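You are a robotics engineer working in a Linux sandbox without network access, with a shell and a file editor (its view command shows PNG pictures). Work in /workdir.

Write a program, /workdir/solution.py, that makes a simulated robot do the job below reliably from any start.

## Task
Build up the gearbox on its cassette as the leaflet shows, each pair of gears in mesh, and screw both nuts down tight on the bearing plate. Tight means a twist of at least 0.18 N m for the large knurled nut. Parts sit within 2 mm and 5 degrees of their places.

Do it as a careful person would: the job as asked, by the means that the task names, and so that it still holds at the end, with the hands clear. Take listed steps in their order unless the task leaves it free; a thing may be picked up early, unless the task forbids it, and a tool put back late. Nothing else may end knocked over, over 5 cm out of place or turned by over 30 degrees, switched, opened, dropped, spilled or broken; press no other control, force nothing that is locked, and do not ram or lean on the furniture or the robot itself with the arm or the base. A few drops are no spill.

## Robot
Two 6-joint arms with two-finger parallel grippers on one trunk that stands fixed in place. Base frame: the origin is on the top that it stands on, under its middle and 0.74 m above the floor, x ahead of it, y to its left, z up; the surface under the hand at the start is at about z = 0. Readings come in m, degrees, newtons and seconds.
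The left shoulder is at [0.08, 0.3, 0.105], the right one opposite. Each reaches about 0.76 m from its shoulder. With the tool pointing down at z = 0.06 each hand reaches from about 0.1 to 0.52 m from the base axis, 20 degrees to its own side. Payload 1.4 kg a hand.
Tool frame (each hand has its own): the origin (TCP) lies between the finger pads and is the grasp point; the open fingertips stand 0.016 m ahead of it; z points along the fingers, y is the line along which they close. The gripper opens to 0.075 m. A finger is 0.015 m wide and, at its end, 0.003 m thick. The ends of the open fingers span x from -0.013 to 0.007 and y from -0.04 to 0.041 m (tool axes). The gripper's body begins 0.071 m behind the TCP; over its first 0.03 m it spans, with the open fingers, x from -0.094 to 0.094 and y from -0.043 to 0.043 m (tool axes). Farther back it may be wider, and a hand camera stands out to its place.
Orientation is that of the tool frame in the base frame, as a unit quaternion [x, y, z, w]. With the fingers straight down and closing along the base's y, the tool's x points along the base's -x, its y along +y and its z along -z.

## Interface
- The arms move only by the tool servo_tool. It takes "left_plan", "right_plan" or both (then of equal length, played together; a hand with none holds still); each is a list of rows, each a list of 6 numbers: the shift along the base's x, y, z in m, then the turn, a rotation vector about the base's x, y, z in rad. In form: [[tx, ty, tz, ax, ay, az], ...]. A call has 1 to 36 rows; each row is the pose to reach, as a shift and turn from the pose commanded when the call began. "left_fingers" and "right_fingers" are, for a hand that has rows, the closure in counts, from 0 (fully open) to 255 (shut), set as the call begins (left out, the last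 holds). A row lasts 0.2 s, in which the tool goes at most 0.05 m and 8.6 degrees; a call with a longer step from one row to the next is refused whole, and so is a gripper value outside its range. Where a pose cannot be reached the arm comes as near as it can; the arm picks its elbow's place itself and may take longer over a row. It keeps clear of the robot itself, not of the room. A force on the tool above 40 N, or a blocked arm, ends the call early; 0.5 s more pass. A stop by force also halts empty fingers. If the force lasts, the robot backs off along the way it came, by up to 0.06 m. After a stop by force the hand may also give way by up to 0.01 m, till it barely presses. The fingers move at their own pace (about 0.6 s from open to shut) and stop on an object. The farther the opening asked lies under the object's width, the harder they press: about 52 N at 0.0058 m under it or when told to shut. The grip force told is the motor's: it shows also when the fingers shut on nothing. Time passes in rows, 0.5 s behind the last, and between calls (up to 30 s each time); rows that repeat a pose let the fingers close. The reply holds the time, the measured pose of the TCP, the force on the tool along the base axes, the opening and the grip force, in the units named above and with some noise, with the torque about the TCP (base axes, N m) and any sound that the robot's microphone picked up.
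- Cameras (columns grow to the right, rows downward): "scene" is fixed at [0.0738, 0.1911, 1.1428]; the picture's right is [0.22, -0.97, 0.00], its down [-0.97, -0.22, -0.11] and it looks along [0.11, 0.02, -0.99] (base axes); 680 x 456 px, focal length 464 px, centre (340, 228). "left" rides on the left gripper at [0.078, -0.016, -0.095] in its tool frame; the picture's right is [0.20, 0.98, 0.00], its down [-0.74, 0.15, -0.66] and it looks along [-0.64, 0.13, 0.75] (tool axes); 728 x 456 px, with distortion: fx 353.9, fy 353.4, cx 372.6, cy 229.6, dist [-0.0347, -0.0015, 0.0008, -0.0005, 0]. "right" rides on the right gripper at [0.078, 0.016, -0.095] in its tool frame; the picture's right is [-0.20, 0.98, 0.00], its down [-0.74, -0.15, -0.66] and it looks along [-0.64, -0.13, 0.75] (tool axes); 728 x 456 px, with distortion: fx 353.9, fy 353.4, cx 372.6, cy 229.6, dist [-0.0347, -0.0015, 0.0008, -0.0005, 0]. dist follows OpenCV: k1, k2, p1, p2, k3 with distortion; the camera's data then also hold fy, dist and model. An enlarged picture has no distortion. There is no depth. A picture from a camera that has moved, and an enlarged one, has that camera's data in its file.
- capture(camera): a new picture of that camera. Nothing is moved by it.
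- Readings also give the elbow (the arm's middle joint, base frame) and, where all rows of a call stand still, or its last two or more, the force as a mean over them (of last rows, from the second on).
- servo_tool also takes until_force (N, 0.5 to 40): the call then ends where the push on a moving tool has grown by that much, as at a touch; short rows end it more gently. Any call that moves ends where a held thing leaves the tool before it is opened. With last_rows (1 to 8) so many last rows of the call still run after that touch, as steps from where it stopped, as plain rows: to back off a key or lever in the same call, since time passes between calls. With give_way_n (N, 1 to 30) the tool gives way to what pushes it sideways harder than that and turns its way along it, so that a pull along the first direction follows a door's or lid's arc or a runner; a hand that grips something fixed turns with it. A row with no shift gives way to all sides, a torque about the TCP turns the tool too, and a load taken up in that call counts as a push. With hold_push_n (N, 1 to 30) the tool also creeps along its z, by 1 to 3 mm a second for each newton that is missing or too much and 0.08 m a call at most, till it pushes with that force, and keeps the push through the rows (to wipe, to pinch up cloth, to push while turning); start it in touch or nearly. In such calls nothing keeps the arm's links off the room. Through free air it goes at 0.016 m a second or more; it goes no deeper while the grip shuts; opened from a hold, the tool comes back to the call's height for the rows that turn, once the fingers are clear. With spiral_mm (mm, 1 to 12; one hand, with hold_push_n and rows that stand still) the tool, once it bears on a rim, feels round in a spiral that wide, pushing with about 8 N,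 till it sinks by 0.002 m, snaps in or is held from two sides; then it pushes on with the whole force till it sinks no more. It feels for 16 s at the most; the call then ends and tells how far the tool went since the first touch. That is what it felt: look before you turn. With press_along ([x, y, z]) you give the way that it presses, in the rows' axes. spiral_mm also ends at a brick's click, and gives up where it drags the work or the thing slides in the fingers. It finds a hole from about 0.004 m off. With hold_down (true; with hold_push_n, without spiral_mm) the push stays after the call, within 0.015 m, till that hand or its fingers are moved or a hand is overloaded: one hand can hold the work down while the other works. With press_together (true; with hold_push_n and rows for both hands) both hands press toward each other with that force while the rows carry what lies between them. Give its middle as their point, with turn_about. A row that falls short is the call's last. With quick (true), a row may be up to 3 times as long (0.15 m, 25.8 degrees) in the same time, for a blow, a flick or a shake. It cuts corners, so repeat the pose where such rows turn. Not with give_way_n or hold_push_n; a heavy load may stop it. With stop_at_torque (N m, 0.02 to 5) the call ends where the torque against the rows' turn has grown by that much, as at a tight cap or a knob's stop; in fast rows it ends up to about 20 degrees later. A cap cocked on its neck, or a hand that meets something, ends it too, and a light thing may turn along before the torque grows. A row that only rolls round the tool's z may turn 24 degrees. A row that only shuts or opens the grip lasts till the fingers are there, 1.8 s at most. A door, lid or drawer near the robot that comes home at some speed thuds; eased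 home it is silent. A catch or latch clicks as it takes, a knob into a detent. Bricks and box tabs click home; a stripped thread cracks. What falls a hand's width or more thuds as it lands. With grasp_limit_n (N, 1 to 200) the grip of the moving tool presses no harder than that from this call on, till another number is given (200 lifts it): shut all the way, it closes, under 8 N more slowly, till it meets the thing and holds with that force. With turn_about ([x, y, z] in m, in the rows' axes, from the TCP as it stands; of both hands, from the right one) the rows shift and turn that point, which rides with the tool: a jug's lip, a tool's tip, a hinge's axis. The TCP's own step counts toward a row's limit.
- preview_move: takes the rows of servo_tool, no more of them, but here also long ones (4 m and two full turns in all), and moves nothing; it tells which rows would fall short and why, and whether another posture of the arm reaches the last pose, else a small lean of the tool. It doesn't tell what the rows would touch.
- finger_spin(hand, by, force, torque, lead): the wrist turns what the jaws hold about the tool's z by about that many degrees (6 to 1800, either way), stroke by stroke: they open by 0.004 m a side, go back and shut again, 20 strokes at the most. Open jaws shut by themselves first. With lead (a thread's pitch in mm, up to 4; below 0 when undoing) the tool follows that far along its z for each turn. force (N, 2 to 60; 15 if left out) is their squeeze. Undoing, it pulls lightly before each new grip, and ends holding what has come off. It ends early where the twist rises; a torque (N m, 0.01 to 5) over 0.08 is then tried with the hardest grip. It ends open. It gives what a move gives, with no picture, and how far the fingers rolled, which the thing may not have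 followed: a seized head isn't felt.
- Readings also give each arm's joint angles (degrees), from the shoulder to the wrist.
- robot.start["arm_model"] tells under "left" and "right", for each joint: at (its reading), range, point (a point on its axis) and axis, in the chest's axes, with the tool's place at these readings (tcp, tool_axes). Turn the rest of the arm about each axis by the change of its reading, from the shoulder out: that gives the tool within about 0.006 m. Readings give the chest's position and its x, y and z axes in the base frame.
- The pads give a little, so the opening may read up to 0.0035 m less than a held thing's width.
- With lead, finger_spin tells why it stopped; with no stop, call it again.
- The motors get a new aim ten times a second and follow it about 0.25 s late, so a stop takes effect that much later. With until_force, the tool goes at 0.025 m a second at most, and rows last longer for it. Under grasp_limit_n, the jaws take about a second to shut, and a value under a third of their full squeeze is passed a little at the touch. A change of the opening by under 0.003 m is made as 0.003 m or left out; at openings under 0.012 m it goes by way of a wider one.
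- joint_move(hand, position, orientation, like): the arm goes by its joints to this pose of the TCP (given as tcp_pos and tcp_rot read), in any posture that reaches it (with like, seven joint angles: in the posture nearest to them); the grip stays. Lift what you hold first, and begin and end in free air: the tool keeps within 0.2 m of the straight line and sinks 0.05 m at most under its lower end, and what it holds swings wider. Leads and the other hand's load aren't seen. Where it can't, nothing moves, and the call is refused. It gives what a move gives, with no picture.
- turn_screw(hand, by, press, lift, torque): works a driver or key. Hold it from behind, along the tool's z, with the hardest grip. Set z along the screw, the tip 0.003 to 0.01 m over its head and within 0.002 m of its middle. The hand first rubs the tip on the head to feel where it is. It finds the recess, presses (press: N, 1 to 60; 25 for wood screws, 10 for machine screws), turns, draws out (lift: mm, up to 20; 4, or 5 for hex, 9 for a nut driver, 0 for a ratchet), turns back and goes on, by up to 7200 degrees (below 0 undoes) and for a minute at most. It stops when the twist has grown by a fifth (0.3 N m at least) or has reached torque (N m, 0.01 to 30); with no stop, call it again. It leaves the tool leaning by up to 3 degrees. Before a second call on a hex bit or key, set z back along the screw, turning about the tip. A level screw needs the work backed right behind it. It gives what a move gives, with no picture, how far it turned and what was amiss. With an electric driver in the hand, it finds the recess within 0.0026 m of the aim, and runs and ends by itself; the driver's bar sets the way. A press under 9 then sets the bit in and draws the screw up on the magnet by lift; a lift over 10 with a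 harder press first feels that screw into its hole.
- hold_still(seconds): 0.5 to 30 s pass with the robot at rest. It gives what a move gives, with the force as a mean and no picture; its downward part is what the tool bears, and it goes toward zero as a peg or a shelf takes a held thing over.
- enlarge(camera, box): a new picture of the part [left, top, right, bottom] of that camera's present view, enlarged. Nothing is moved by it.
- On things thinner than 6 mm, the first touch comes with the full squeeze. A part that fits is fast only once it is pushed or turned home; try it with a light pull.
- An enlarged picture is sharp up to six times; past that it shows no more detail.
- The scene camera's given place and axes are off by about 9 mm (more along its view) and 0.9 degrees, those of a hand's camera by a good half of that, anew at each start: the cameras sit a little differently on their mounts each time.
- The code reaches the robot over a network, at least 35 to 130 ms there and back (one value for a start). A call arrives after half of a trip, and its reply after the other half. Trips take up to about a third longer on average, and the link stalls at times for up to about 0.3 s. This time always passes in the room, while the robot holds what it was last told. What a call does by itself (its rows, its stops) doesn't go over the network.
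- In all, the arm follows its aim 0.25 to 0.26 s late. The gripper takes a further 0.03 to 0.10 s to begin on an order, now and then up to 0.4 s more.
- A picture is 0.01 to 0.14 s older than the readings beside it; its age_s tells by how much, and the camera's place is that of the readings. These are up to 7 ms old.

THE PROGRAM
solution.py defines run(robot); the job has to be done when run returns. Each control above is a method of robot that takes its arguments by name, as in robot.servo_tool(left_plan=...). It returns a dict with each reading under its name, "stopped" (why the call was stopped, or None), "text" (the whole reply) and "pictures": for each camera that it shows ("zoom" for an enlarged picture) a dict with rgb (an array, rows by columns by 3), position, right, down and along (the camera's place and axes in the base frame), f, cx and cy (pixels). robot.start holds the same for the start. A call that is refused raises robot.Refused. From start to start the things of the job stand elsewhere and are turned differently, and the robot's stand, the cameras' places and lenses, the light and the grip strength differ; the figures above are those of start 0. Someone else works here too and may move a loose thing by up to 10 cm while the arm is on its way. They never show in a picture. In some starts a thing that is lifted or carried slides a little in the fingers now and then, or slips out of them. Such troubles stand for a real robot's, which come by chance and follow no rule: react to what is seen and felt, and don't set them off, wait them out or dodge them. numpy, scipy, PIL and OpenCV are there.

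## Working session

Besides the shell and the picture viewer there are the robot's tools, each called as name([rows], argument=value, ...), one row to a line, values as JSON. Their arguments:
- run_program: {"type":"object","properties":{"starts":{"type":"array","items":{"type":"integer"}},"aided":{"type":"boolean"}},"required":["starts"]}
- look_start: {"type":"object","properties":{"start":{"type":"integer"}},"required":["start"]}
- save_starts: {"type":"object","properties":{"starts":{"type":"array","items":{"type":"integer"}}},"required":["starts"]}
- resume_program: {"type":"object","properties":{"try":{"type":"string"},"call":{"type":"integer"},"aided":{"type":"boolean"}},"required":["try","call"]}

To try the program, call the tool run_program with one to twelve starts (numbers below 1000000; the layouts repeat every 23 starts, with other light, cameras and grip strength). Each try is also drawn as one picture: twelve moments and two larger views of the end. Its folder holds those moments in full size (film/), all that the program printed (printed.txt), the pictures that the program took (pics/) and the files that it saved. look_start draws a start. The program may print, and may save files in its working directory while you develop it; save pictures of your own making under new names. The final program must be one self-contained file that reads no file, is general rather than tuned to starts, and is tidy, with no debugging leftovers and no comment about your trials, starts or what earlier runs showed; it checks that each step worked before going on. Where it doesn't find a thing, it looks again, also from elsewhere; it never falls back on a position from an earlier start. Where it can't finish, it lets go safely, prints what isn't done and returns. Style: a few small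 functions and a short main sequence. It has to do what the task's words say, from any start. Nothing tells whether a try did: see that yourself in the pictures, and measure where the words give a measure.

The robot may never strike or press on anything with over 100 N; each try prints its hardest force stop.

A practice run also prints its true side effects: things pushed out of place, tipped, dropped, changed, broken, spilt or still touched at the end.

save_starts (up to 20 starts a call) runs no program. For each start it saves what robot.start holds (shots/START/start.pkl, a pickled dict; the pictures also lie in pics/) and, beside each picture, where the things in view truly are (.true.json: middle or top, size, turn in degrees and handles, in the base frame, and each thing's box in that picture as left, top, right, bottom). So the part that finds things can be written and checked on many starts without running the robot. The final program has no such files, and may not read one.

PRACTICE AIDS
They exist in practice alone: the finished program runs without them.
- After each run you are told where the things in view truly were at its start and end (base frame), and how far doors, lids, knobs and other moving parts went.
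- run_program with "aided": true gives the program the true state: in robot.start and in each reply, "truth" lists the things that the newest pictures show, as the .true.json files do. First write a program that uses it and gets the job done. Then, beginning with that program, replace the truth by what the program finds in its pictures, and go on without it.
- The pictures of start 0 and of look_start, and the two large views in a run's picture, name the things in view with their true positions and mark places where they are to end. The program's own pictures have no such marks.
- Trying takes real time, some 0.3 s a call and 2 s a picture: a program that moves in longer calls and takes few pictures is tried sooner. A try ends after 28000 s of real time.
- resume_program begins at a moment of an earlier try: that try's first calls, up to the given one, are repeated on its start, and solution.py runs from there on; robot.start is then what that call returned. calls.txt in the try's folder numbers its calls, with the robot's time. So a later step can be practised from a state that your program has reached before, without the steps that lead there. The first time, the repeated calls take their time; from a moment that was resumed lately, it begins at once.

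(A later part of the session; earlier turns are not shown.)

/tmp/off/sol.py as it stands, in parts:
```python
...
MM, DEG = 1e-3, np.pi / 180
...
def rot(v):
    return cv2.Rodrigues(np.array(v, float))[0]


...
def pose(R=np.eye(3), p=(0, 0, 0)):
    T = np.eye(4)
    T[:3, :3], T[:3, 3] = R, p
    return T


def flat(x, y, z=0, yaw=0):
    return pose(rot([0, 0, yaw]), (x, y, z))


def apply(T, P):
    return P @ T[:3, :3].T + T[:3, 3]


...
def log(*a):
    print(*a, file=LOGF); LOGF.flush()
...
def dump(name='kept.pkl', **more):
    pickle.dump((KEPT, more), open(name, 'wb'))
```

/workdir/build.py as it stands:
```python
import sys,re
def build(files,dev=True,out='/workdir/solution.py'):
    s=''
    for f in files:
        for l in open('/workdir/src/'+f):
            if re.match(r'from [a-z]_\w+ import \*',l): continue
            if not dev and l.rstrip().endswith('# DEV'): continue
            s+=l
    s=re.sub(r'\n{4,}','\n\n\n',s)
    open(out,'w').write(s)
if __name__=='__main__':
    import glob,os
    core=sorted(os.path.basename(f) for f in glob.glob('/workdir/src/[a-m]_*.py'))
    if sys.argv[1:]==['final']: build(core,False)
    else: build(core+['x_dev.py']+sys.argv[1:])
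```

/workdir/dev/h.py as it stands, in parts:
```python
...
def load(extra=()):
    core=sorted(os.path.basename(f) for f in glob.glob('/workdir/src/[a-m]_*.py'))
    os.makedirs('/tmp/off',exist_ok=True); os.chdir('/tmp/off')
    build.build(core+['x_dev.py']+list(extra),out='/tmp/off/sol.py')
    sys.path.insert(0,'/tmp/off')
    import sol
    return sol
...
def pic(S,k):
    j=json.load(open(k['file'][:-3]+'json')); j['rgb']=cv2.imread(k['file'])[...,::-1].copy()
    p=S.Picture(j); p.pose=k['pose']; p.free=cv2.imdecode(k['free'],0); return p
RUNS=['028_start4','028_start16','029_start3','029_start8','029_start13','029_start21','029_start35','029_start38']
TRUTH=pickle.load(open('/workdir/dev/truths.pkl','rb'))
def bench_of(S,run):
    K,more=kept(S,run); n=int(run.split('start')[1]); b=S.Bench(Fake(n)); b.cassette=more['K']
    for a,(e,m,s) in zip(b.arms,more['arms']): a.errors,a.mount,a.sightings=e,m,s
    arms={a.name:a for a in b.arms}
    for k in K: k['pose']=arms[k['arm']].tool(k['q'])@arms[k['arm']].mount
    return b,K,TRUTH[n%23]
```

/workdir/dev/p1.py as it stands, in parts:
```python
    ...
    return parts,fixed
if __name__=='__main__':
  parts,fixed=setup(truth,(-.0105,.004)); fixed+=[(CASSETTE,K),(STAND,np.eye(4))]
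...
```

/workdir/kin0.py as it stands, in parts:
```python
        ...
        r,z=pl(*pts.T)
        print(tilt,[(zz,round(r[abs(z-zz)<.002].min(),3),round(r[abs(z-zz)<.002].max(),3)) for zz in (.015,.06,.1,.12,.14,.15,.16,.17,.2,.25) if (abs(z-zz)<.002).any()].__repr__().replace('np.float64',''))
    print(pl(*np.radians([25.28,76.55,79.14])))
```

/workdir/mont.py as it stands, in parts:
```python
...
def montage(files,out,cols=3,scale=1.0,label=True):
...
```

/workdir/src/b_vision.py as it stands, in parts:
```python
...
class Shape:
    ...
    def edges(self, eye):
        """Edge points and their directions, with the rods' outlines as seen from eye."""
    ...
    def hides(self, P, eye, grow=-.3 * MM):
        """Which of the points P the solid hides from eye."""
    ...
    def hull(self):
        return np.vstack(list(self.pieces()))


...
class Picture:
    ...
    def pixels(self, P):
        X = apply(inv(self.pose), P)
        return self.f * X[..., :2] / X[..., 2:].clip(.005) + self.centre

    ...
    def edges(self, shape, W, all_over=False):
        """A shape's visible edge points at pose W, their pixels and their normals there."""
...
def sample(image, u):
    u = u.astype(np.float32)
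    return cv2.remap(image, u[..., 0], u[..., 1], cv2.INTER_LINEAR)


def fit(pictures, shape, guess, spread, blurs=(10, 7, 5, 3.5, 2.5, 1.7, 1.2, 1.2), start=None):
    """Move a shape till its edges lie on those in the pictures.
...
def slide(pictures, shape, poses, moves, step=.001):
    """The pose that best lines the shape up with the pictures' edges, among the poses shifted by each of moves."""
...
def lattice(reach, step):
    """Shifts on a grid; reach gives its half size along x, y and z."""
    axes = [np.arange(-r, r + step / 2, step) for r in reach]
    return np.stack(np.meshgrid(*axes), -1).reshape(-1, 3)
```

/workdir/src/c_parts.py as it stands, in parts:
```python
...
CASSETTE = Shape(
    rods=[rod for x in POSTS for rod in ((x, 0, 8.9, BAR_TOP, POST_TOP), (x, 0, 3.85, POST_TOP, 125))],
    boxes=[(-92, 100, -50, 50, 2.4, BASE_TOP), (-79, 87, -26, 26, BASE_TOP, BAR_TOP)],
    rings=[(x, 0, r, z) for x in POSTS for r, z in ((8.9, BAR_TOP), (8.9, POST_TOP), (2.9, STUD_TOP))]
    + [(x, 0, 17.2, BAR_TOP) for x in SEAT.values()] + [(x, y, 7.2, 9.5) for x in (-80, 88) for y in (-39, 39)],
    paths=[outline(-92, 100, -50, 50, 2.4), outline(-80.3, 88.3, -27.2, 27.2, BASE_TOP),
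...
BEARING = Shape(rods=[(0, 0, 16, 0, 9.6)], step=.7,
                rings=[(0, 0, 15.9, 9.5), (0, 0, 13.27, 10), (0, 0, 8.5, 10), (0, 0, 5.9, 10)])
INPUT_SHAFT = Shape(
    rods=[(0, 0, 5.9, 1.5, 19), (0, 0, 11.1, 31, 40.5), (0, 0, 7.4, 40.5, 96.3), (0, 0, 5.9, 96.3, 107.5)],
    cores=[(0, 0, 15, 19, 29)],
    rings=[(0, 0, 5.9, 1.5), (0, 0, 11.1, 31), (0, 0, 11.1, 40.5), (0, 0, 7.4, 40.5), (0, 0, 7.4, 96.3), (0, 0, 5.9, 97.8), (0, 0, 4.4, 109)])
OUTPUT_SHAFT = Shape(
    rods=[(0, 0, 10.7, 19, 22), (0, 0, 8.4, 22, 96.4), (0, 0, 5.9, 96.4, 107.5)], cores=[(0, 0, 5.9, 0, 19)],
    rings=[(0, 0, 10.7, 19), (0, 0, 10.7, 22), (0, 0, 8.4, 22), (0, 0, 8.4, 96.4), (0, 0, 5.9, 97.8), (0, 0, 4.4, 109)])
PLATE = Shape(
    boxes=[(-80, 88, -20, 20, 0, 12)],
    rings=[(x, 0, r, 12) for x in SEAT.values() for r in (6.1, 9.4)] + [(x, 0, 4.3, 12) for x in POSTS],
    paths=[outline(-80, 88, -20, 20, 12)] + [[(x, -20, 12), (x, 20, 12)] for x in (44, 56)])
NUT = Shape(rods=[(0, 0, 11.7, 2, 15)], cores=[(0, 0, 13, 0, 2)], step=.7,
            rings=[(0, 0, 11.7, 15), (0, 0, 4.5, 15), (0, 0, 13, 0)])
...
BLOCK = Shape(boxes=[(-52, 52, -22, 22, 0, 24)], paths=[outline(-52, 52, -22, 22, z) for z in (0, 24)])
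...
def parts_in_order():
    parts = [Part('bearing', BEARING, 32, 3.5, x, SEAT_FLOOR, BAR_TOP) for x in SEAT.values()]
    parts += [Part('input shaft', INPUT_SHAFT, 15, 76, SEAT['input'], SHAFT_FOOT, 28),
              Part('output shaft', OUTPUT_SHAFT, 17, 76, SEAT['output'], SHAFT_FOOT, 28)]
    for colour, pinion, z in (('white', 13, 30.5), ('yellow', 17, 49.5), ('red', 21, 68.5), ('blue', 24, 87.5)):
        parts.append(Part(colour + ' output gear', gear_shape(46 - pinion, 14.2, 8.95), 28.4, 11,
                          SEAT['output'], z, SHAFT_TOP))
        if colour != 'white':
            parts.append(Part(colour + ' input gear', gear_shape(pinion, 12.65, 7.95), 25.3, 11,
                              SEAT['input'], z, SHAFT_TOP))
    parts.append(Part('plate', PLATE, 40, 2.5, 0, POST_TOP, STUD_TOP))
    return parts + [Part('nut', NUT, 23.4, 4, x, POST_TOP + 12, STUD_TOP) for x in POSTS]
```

View /workdir/view/a.png

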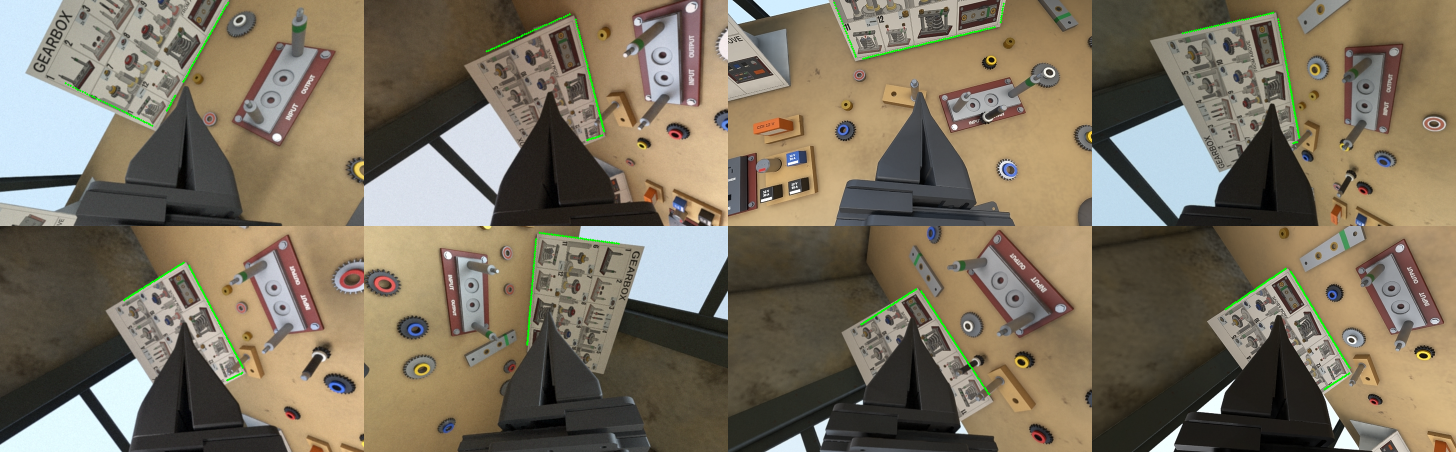

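```bash
cd /workdir; cat > dev/q6.py <<'EOF'
from h import *
S=load(); globals().update(vars(S))
def ring(r,z,n=16): a=np.arange(n)*2*np.pi/n; return np.c_[r*np.cos(a),r*np.sin(a),z+0*a]*MM
parts=parts_in_order(); kinds=[]
up=lambda z:[flat(0,0,z*MM)]
def lying(h,s): return [flat(0,0,0,y)@pose(rot([0,np.pi/2+s*DEG,0]),(-.0545,0,h*MM)) for y in np.arange(0,360,10)*DEG]
turned=lambda n:[flat(0,0,0,y) for y in np.arange(n)*10*DEG]
kinds=[('bearing',BEARING,up(0),[ring(11,10)]),('nut',NUT,up(0),[ring(8,15)]),
 ('input shaft',INPUT_SHAFT,up(2),[ring(7.4,70),ring(11.1,36)]),('output shaft',OUTPUT_SHAFT,up(5),[ring(8.4,70)]),
 ('input shaft L',INPUT_SHAFT,lying(18.4,6.7),[ring(7.4,70),ring(11.1,36)]),('output shaft L',OUTPUT_SHAFT,lying(11.4,1.8),[ring(8.4,70)]),
 ('plate',PLATE,turned(36),[ring(4,12)+[.05,0,0],ring(4,12)+[-.045,0,0]]),('block',BLOCK,turned(18),[ring(10,24)])]
for p in parts:
    if 'gear' in p.name:
        hub=p.shape.round[0,2]/MM; root=p.shape.round[1,2]/MM-4.5
        kinds.append((p.name,p.shape,up(0),[ring(hub-2.5,19),ring(root-1,9)]))
def tint(picture,shape,W,P):
    P=P[~shape.hides(P,(inv(W)@picture.pose)[:3,3])]
    if not len(P): return np.full(3,np.nan)
    c=np.log(np.median(sample(picture.rgb,picture.pixels(apply(W,P))[None])[0],0)+1.)-np.log(np.median(picture.rgb[picture.free>0][::50],0)+1.)
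    return np.array([c[0]-c[1],c[2]-c[1],c[1]])
def job(run):
    b,K,truth=bench_of(S,run); out=[]
    for k in K:
        if k['tag']!='blob': continue
        p=pic(S,k); p.screens=[(CASSETTE,b.cassette)]; middle,length,breadth,yaw=k['blob']
        for name,shape,rests,probes in kinds:
            size=np.ptp(apply(rests[0],shape.hull()),axis=0)[:2]
            if length<.7*size[0] or breadth<.7*size[1]: continue
            step=.0015 if len(rests)==1 else .003
            reach=(np.array([length,breadth])-size).clip(0)/2+.008
            moves=lattice((*reach,0),step)@rot([0,0,-yaw])
            if len(moves)>6000: continue
            t=time.time()
            W=slide([p],shape,[flat(*middle,0,yaw)@R for R in rests],moves,step)
            W,info,sc=fit([p],shape,W,[.005,.005,.002,.01,.01,.1 if len(rests)>1 else 1e-4],(7,5,3.5,2.5,1.7,1.2,1.2))
            eye=(inv(W)@p.pose)[:3,3]; seen=len(p.edges(shape,W)[0])/len(p.edges(shape,W,True)[0])
            out.append(dict(run=run,n=k['n'],name=name,W=W,score=sc,seen=seen,mid=apply(W,shape.hull().mean(0)),tints=[tint(p,shape,W,P) for P in probes],t=time.time()-t,blob=k['blob']))
    return out
if __name__=='__main__':
    from multiprocessing import Pool
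    cv2.setNumThreads(1)
    res=Pool(2).map(job,RUNS); pickle.dump(res,open('/workdir/dev/ident.pkl','wb'))
    print([(len(r),round(sum(x['t'] for x in r))) for r in res])
EOF
cd dev; time OMP_NUM_THREADS=1 python3 q6.py
```

```text
real	0m0.434s
user	0m0.329s
sys	0m0.054s
```

```bash
cd /workdir/dev; sed -i "s/if __name__=='__main__':/if 1:/; s/^S=load(); globals().update(vars(S))/S=load(); globals().update({k:v for k,v in vars(S).items() if k[0]!='_'})/" q6.py; time OMP_NUM_THREADS=1 python3 q6.py
cat > q7.py <<'EOF'
from h import *
np.set_printoptions(precision=2,suppress=True,linewidth=200)
res=pickle.load(open('ident.pkl','rb')); import collections
T=collections.defaultdict(list); F=collections.defaultdict(list)
def same(n,t):
    if n=='bearing': return t['name']=='ball bearing'
    if n.endswith('shaft'): return t['name']==n and t['tilt']<10
    if n.endswith(' L'): return t['name']==n[:-2] and t['tilt']>10
    return all(w in t['name'].split() for w in n.split())
for run,r in zip(RUNS,res):
    truth=TRUTH[int(run.split('start')[1])%23]
    d=[x['mid'][:2]-t['centre'][:2] for x in r for t in truth if x['score']>.6 and same(x['name'],t) and np.linalg.norm(x['mid'][:2]-t['centre'][:2])<.025]
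    off=np.median(d,0); best={}
    for x in r:
        ts=[i for i,t in enumerate(truth) if same(x['name'],t) and np.linalg.norm(x['mid'][:2]-off-t['centre'][:2])<.011]
        if ts: T[x['name']].append(x); best.setdefault(ts[0],[]).append(x['score']); x['err']=np.linalg.norm(x['mid'][:2]-off-truth[ts[0]]['centre'][:2])
        else:
            x['near']=min(truth,key=lambda t:np.linalg.norm(x['mid'][:2]-off-t['centre'][:2]))['name']; F[x['name']].append(x)
    print(run,off*1e3,'weak:',[(t['name'],np.round(best.get(i,[]),2)) for i,t in enumerate(truth) if max(best.get(i,[0]))<.6 and any(w in t['name'] for w in ('gear ','banded','shaft','bearing','nut'))])
for n in T:
    a=[x for x in T[n] if x['seen']>.8]; s=np.array([x['score'] for x in a]); g=[x for x in a if x['score']>.5]
    print('==',n,len(a),'score',np.percentile(s,[0,10,50,100]),'err',np.percentile([x['err']*1e3 for x in g],[50,100]))
    for j in range(len(a[0]['tints'])):
        c=np.array([x['tints'][j] for x in g]); print('    tint',np.nanmin(c,0),np.nanmedian(c,0),np.nanmax(c,0))
    f=sorted([x for x in F[n] if x['seen']>.8],key=lambda x:-x['score'])[:4]
    print('    false',[(round(x['score'],2),x['near'][:18]) for x in f])
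pickle.dump((dict(T),dict(F)),open('ident2.pkl','wb'))
EOF
python3 q7.py | sed 's/np.float64//g'
```

```text
[(532, 32), (568, 40), (472, 35), (579, 43), (653, 43), (584, 51), (508, 39), (496, 34)]
028_start4 [1.71 4.32] weak: [('input shaft', array([0.58, 0.31])), ('large knurled nut', array([0.58, 0.53]))]
028_start16 [-8.07  2.96] weak: [('input shaft', array([0.55]))]
029_start3 [-2.23 -5.79] weak: [('input shaft', array([], dtype=float64)), ('large knurled nut', array([0.56]))]
029_start8 [11.6  -2.27] weak: []
029_start13 [ 0.41 -6.02] weak: []
029_start21 [-0.61  5.52] weak: []
029_start35 [11.51 -1.37] weak: []
029_start38 [-14.32  -0.23] weak: []
== yellow input gear 16 score [0.66 0.71 0.77 0.81] err [1.77 3.59]
    tint [-0.11 -1.17  0.23] [-0.03 -0.65  0.32] [ 0.01 -0.34  0.37]
    tint [-0.23  0.22 -1.25] [-0.18  0.37 -0.82] [-0.14  0.44 -0.34]
    false [((0.71), 'red banded input g'), ((0.68), 'blue banded input '), ((0.67), 'red banded input g'), ((0.67), 'blue banded input ')]
== blue input gear 22 score [0.74 0.75 0.8  0.85] err [1.88 4.14]
    tint [-0.76  0.68 -0.37] [-0.54  0.9  -0.27] [-0.35  1.07 -0.05]
    tint [-0.28  0.31 -0.95] [-0.19  0.37 -0.63] [-0.15  0.5  -0.16]
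    false [((0.63), 'red banded input g'), ((0.61), 'red banded input g'), ((0.61), 'red banded input g'), ((0.59), 'red banded input g')]
== white output gear 17 score [0.66 0.68 0.87 0.93] err [2.67 5.14]
    tint [-0.19  0.24  0.37] [-0.16  0.28  0.51] [-0.09  0.31  0.6 ]
    tint [-0.21  0.22 -0.28] [-0.17  0.31  0.01] [-0.07  0.38  0.73]
    false [((0.66), 'yellow banded outp'), ((0.61), 'yellow banded outp'), ((0.6), 'yellow banded outp'), ((0.59), 'yellow banded outp')]
== blue output gear 23 score [0.66 0.68 0.78 0.9 ] err [2.78 6.49]
    tint [-0.77  0.71 -0.4 ] [-0.63  0.98 -0.32] [-0.34  1.11 -0.02]
    tint [-0.21  0.24 -0.28] [-0.18  0.34 -0.11] [-0.15  0.38  0.59]
    false [((0.61), 'white banded outpu'), ((0.6), 'white banded outpu'), ((0.6), 'white banded outpu'), ((0.59), 'yellow banded outp')]
== yellow output gear 22 score [0.68 0.71 0.88 0.93] err [3.11 5.97]
    tint [-0.02 -1.43  0.28] [ 0.01 -0.97  0.32] [ 0.03 -0.38  0.54]
    tint [-0.2   0.29 -0.33] [-0.17  0.33  0.07] [-0.13  0.36  0.79]
    false [((0.54), 'input shaft'), ((0.53), 'bearing plate'), ((0.53), 'red banded output '), ((0.53), 'red banded output ')]
== red output gear 18 score [0.64 0.67 0.75 0.86] err [4.19 6.05]
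    tint [ 0.63  0.17 -0.95] [ 0.98  0.23 -0.82] [ 1.09  0.28 -0.46]
    tint [-0.2   0.3  -0.29] [-0.18  0.33 -0.1 ] [-0.15  0.35  0.52]
    false [((0.86), 'input shaft'), ((0.85), 'white banded outpu'), ((0.85), 'bearing plate'), ((0.85), 'white banded outpu')]
== output shaft 11 score [0.64 0.67 0.75 0.83] err [1.83 3.55]
    tint [-0.02 -0.1  -0.45] [ 0.02 -0.   -0.39] [ 0.05  0.08 -0.26]
    false [((0.49), 'yellow banded inpu'), ((0.34), 'red banded input g'), ((0.33), 'input shaft'), ((0.33), 'input shaft')]
== bearing 30 score [0.65 0.68 0.74 0.84] err [1.91 3.6 ]
    tint [ 0.21 -0.25 -0.56] [ 0.54 -0.01 -0.47] [0.6  0.2  0.01]
    false [((0.82), 'large knurled nut'), ((0.76), 'large knurled nut'), ((0.72), 'large knurled nut'), ((0.55), 'red banded input g')]
== nut 36 score [0.53 0.61 0.71 0.83] err [1.75 4.73]
    tint [-0.12 -0.64 -0.39] [ 0.04 -0.51 -0.03] [0.11 0.02 0.49]
    false [((0.47), 'red banded input g'), ((0.45), 'yellow banded outp'), ((0.45), 'yellow banded inpu'), ((0.44), 'yellow banded inpu')]
== plate 18 score [0.88 0.89 0.91 0.93] err [2.63 6.71]
    tint [-1.19 -0.34 -0.03] [-1.06 -0.26  0.09] [-0.73 -0.1   0.16]
    tint [-0.2   0.31 -0.14] [-0.17  0.34  0.1 ] [-0.15  0.38  0.34]
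    false [((0.38), 'blue relay'), ((0.38), 'blue relay'), ((0.36), 'bearing plate'), ((0.34), 'ignition module')]
real	2m53.501s
user	5m19.950s
sys	0m3.101s
Traceback (most recent call last):
  File "/workdir/dev/q7.py", line 22, in <module>
    print('==',n,len(a),'score',np.percentile(s,[0,10,50,100]),'err',np.percentile([x['err']*1e3 for x in g],[50,100]))
                                                                     ~~~~~~~~~~~~~^^^^^^^^^^^^^^^^^^^^^^^^^^^^^^^^^^^^
IndexError: index -1 is out of bounds for axis 0 with size 0
```

```bash
cd /workdir/dev; sed -i "s/^    print('==',n,len(a)/    if not g: print('==',n,s); continue\n    print('==',n,len(a)/" q7.py; python3 q7.py | sed 's/np.float64//g' | sed -n '/== plate/,$p' | tail -n +5; python3 - <<'EOF'
from h import *
np.set_printoptions(precision=2,suppress=True,linewidth=200)
T,F=pickle.load(open('/workdir/dev/ident2.pkl','rb'))
for n in ('input shaft','input shaft L','block','output shaft L'):
    print(n,[(x['run'][4:],x['n'],round(x['score'],2),round(x['seen'],2)) for x in T.get(n,[])])
    print('  F',[(x['run'][4:],x['n'],round(x['score'],2),round(x['seen'],2),x['near'][:12]) for x in sorted(F[n],key=lambda x:-x['score'])[:6]])
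EOF
```

```text
== input shaft L [0.31]
== block 9 score [0.68 0.69 0.75 0.81] err [1.48 2.68]
    tint [ 0.02 -0.09  0.05] [ 0.04 -0.07  0.09] [ 0.06 -0.07  0.15]
    false [((0.8), 'output shaft'), ((0.77), 'output shaft'), ((0.75), 'output shaft'), ((0.6), 'blue relay')]
== red input gear 18 score [0.35 0.73 0.78 0.81] err [2.31 5.08]
    tint [ 0.49  0.23 -0.92] [ 0.85  0.26 -0.67] [ 1.07  0.31 -0.29]
    tint [-0.25  0.33 -0.94] [-0.2   0.37 -0.7 ] [-0.13  0.44 -0.16]
    false [((0.8), 'blue relay'), ((0.76), 'blue relay'), ((0.72), 'blue relay'), ((0.63), 'yellow banded inpu')]
== input shaft 12 score [0.68 0.72 0.77 0.79] err [1.48 5.07]
    tint [-0.08 -0.02 -1.24] [-0.    0.03 -0.98] [ 0.02  0.21 -0.29]
    tint [-0.13  0.07 -0.29] [-0.08  0.19 -0.05] [-0.05  0.25  0.08]
    false [((0.6), 'yellow banded inpu'), ((0.54), 'red banded input g'), ((0.47), 'yellow banded inpu'), ((0.45), 'red banded input g')]
input shaft [('start16', 64, np.float64(0.55), 0.51), ('start8', 47, np.float64(0.78), 1.0), ('start8', 62, np.float64(0.72), 0.94), ('start8', 77, np.float64(0.77), 1.0), ('start13', 36, np.float64(0.72), 1.0), ('start13', 52, np.float64(0.65), 0.61), ('start13', 79, np.float64(0.79), 1.0), ('start13', 91, np.float64(0.73), 1.0), ('start21', 59, np.float64(0.68), 0.58), ('start21', 73, np.float64(0.77), 1.0), ('start21', 101, np.float64(0.78), 1.0), ('start35', 31, np.float64(0.73), 1.0), ('start35', 69, np.float64(0.68), 0.95), ('start38', 47, np.float64(0.79), 1.0), ('start38', 78, np.float64(0.79), 1.0)]
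  F [('start38', 48, np.float64(0.6), 1.0, 'yellow bande'), ('start16', 63, np.float64(0.54), 1.0, 'red banded i'), ('start21', 63, np.float64(0.47), 0.68, 'blue banded '), ('start8', 49, np.float64(0.47), 1.0, 'yellow bande'), ('start3', 44, np.float64(0.45), 1.0, 'red banded i'), ('start13', 83, np.float64(0.43), 1.0, 'blue banded ')]
input shaft L [('start4', 61, np.float64(0.58), 0.79), ('start4', 72, np.float64(0.31), 1.0)]
  F [('start3', 51, np.float64(0.52), 0.66, 'ball bearing'), ('start38', 44, np.float64(0.51), 0.68, 'blue relay'), ('start3', 40, np.float64(0.48), 1.0, 'blue relay'), ('start16', 48, np.float64(0.47), 1.0, 'shaft block'), ('start35', 64, np.float64(0.46), 1.0, 'large knurle'), ('start8', 66, np.float64(0.45), 1.0, 'black relay')]
block [('start4', 73, np.float64(0.78), 1.0), ('start16', 37, np.float64(0.75), 1.0), ('start16', 43, np.float64(0.68), 1.0), ('start3', 46, np.float64(0.81), 1.0), ('start13', 81, np.float64(0.69), 0.95), ('start13', 98, np.float64(0.73), 1.0), ('start35', 53, np.float64(0.78), 0.93), ('start35', 72, np.float64(0.75), 1.0), ('start38', 29, np.float64(0.78), 0.8)]
  F [('start13', 88, np.float64(0.85), 0.6, 'ignition mod'), ('start8', 55, np.float64(0.84), 0.77, 'output shaft'), ('start21', 57, np.float64(0.8), 1.0, 'output shaft'), ('start8', 29, np.float64(0.77), 0.9, 'output shaft'), ('start8', 76, np.float64(0.75), 1.0, 'output shaft'), ('start38', 44, np.float64(0.6), 0.89, 'blue relay')]
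output shaft L []
  F [('start13', 88, np.float64(0.63), 0.55, 'ignition mod'), ('start13', 39, np.float64(0.53), 0.67, 'yellow bande'), ('start8', 66, np.float64(0.51), 1.0, 'black relay'), ('start21', 84, np.float64(0.5), 0.52, 'blue banded '), ('start8', 62, np.float64(0.46), 1.0, 'input shaft'), ('start21', 62, np.float64(0.45), 0.82, 'bearing plat')]
```

```bash
cd /workdir/dev; cat > q8.py <<'EOF'
from h import *
S=load(); globals().update({k:v for k,v in vars(S).items() if k[0]!='_'}); from mont import montage
res=pickle.load(open('/workdir/dev/ident.pkl','rb')); ims=[]
for run,n,name,shape in [(0,61,'input shaft L',INPUT_SHAFT),(0,72,'input shaft L',INPUT_SHAFT),(7,48,'input shaft',INPUT_SHAFT),(1,64,'input shaft',INPUT_SHAFT)]:
    b,K,truth=bench_of(S,RUNS[run]); p=pic(S,K[n-1]); x=[x for x in res[run] if x['n']==n and x['name']==name][0]
    im=p.rgb[...,::-1].copy()
    for u in p.edges(shape,x['W'])[1]: cv2.circle(im,(int(u[0]),int(u[1])),1,(0,255,0),-1)
    ims.append(im)
montage(ims,'/workdir/view/a.png',2,1)
EOF
python3 q8.py
```

```text
(no output)
```

View /workdir/view/a.png

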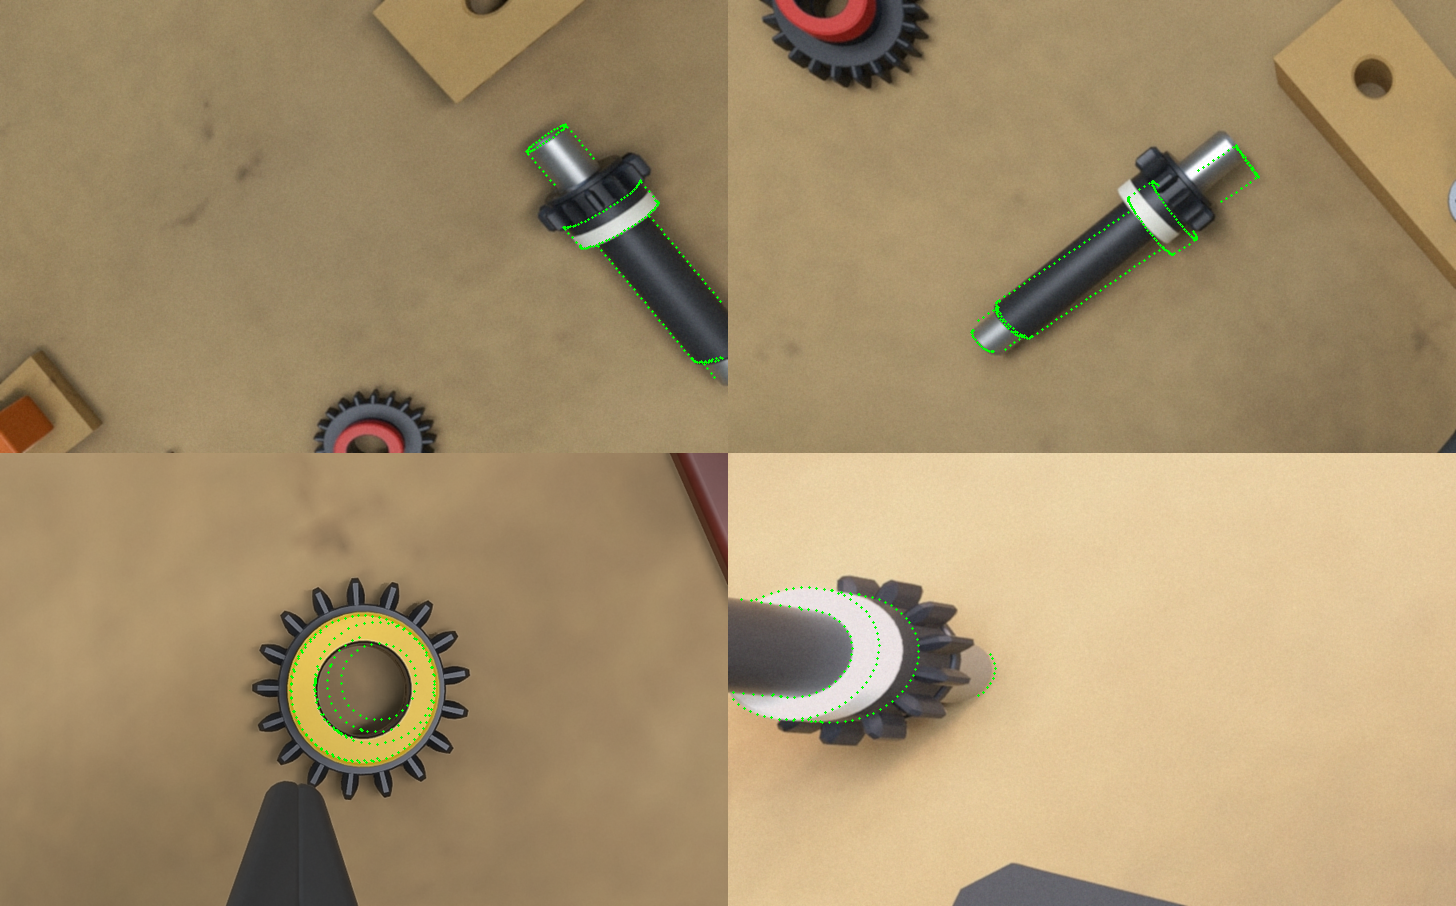

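```bash
cd /workdir
grep -E "^(stroke|nut|down|above|back)" runs/022_start7/log.txt | cut -c1-190 | tail -12; grep -B1 -A0 "stop_at_torque" runs/022_start7/log.txt | tail -2 | cut -c1-500; grep -i -E "nut|turn" runs/022_start7/printed.txt | head -5
```

```text
back [-0.81 -0.8   2.57 -0.31 -0.49  0.  ]
stroke 9 None [0.08, -0.02, -0.03] [-0.02, 0.42, 0.08] [-0.46 -1.33  4.5  -1.05 -0.46  0.68]
nut 0.3901919639645684 [-0.35 -1.06  3.13  0.47  0.02 -0.  ]
back [-0.72 -0.61  2.8  -0.53 -0.31 -0.46]
stroke 10 None [-0.05, -0.1, -0.06] [-0.06, 0.34, 0.06] [-0.25 -1.43  4.64 -1.04 -0.3   0.59]
nut 0.5002431610752127 [-0.16 -2.25  1.58 -0.   -0.06 -0.  ]
back [-0.21 -0.5   2.88 -0.27 -0.32 -0.46]
stroke 11 None [-0.01, 0.07, -0.04] [-0.08, -0.11, 0.08] [-0.43 -1.43  4.42 -1.    0.02  0.84]
nut 0.5244842770581667 [-0.41 -2.42  0.89 -0.03 -0.01 -0.  ]
back [-0.72 -0.4   2.74 -0.37 -0.38 -0.2 ]
stroke 12 stopped in row 24 (left hand): the torque grew by the amount asked; the commanded pose is now the measured one [0.14, 0.11, -0.07] [-0.02, 0.11, -0.01] [-0.41 -1.05  4.64 -1.19 -0.
nut 0.4136231285886196 [-0.02 -1.55  0.41  0.   -0.06  0.  ]
  t602.6 l [301.49 178.3  142.83] err [ 0.42 -1.3  -1.02  0.14  0.19 -0.66] F [ 2.6 -2.2  0.9] w23.4 g 54.2 {'left_fingers': 255} 
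  t608.5 l [301.45 179.02 141.58] err [ 1.67  0.31  1.39 -0.45  1.15 13.46] F [-0.3 -0.4 -0.2] w23.4 g 53.9 {'stop_at_torque': 0.25} stopped in row 24 (left hand): the torque grew by the amount asked; the commanded pose is now the measured one
```

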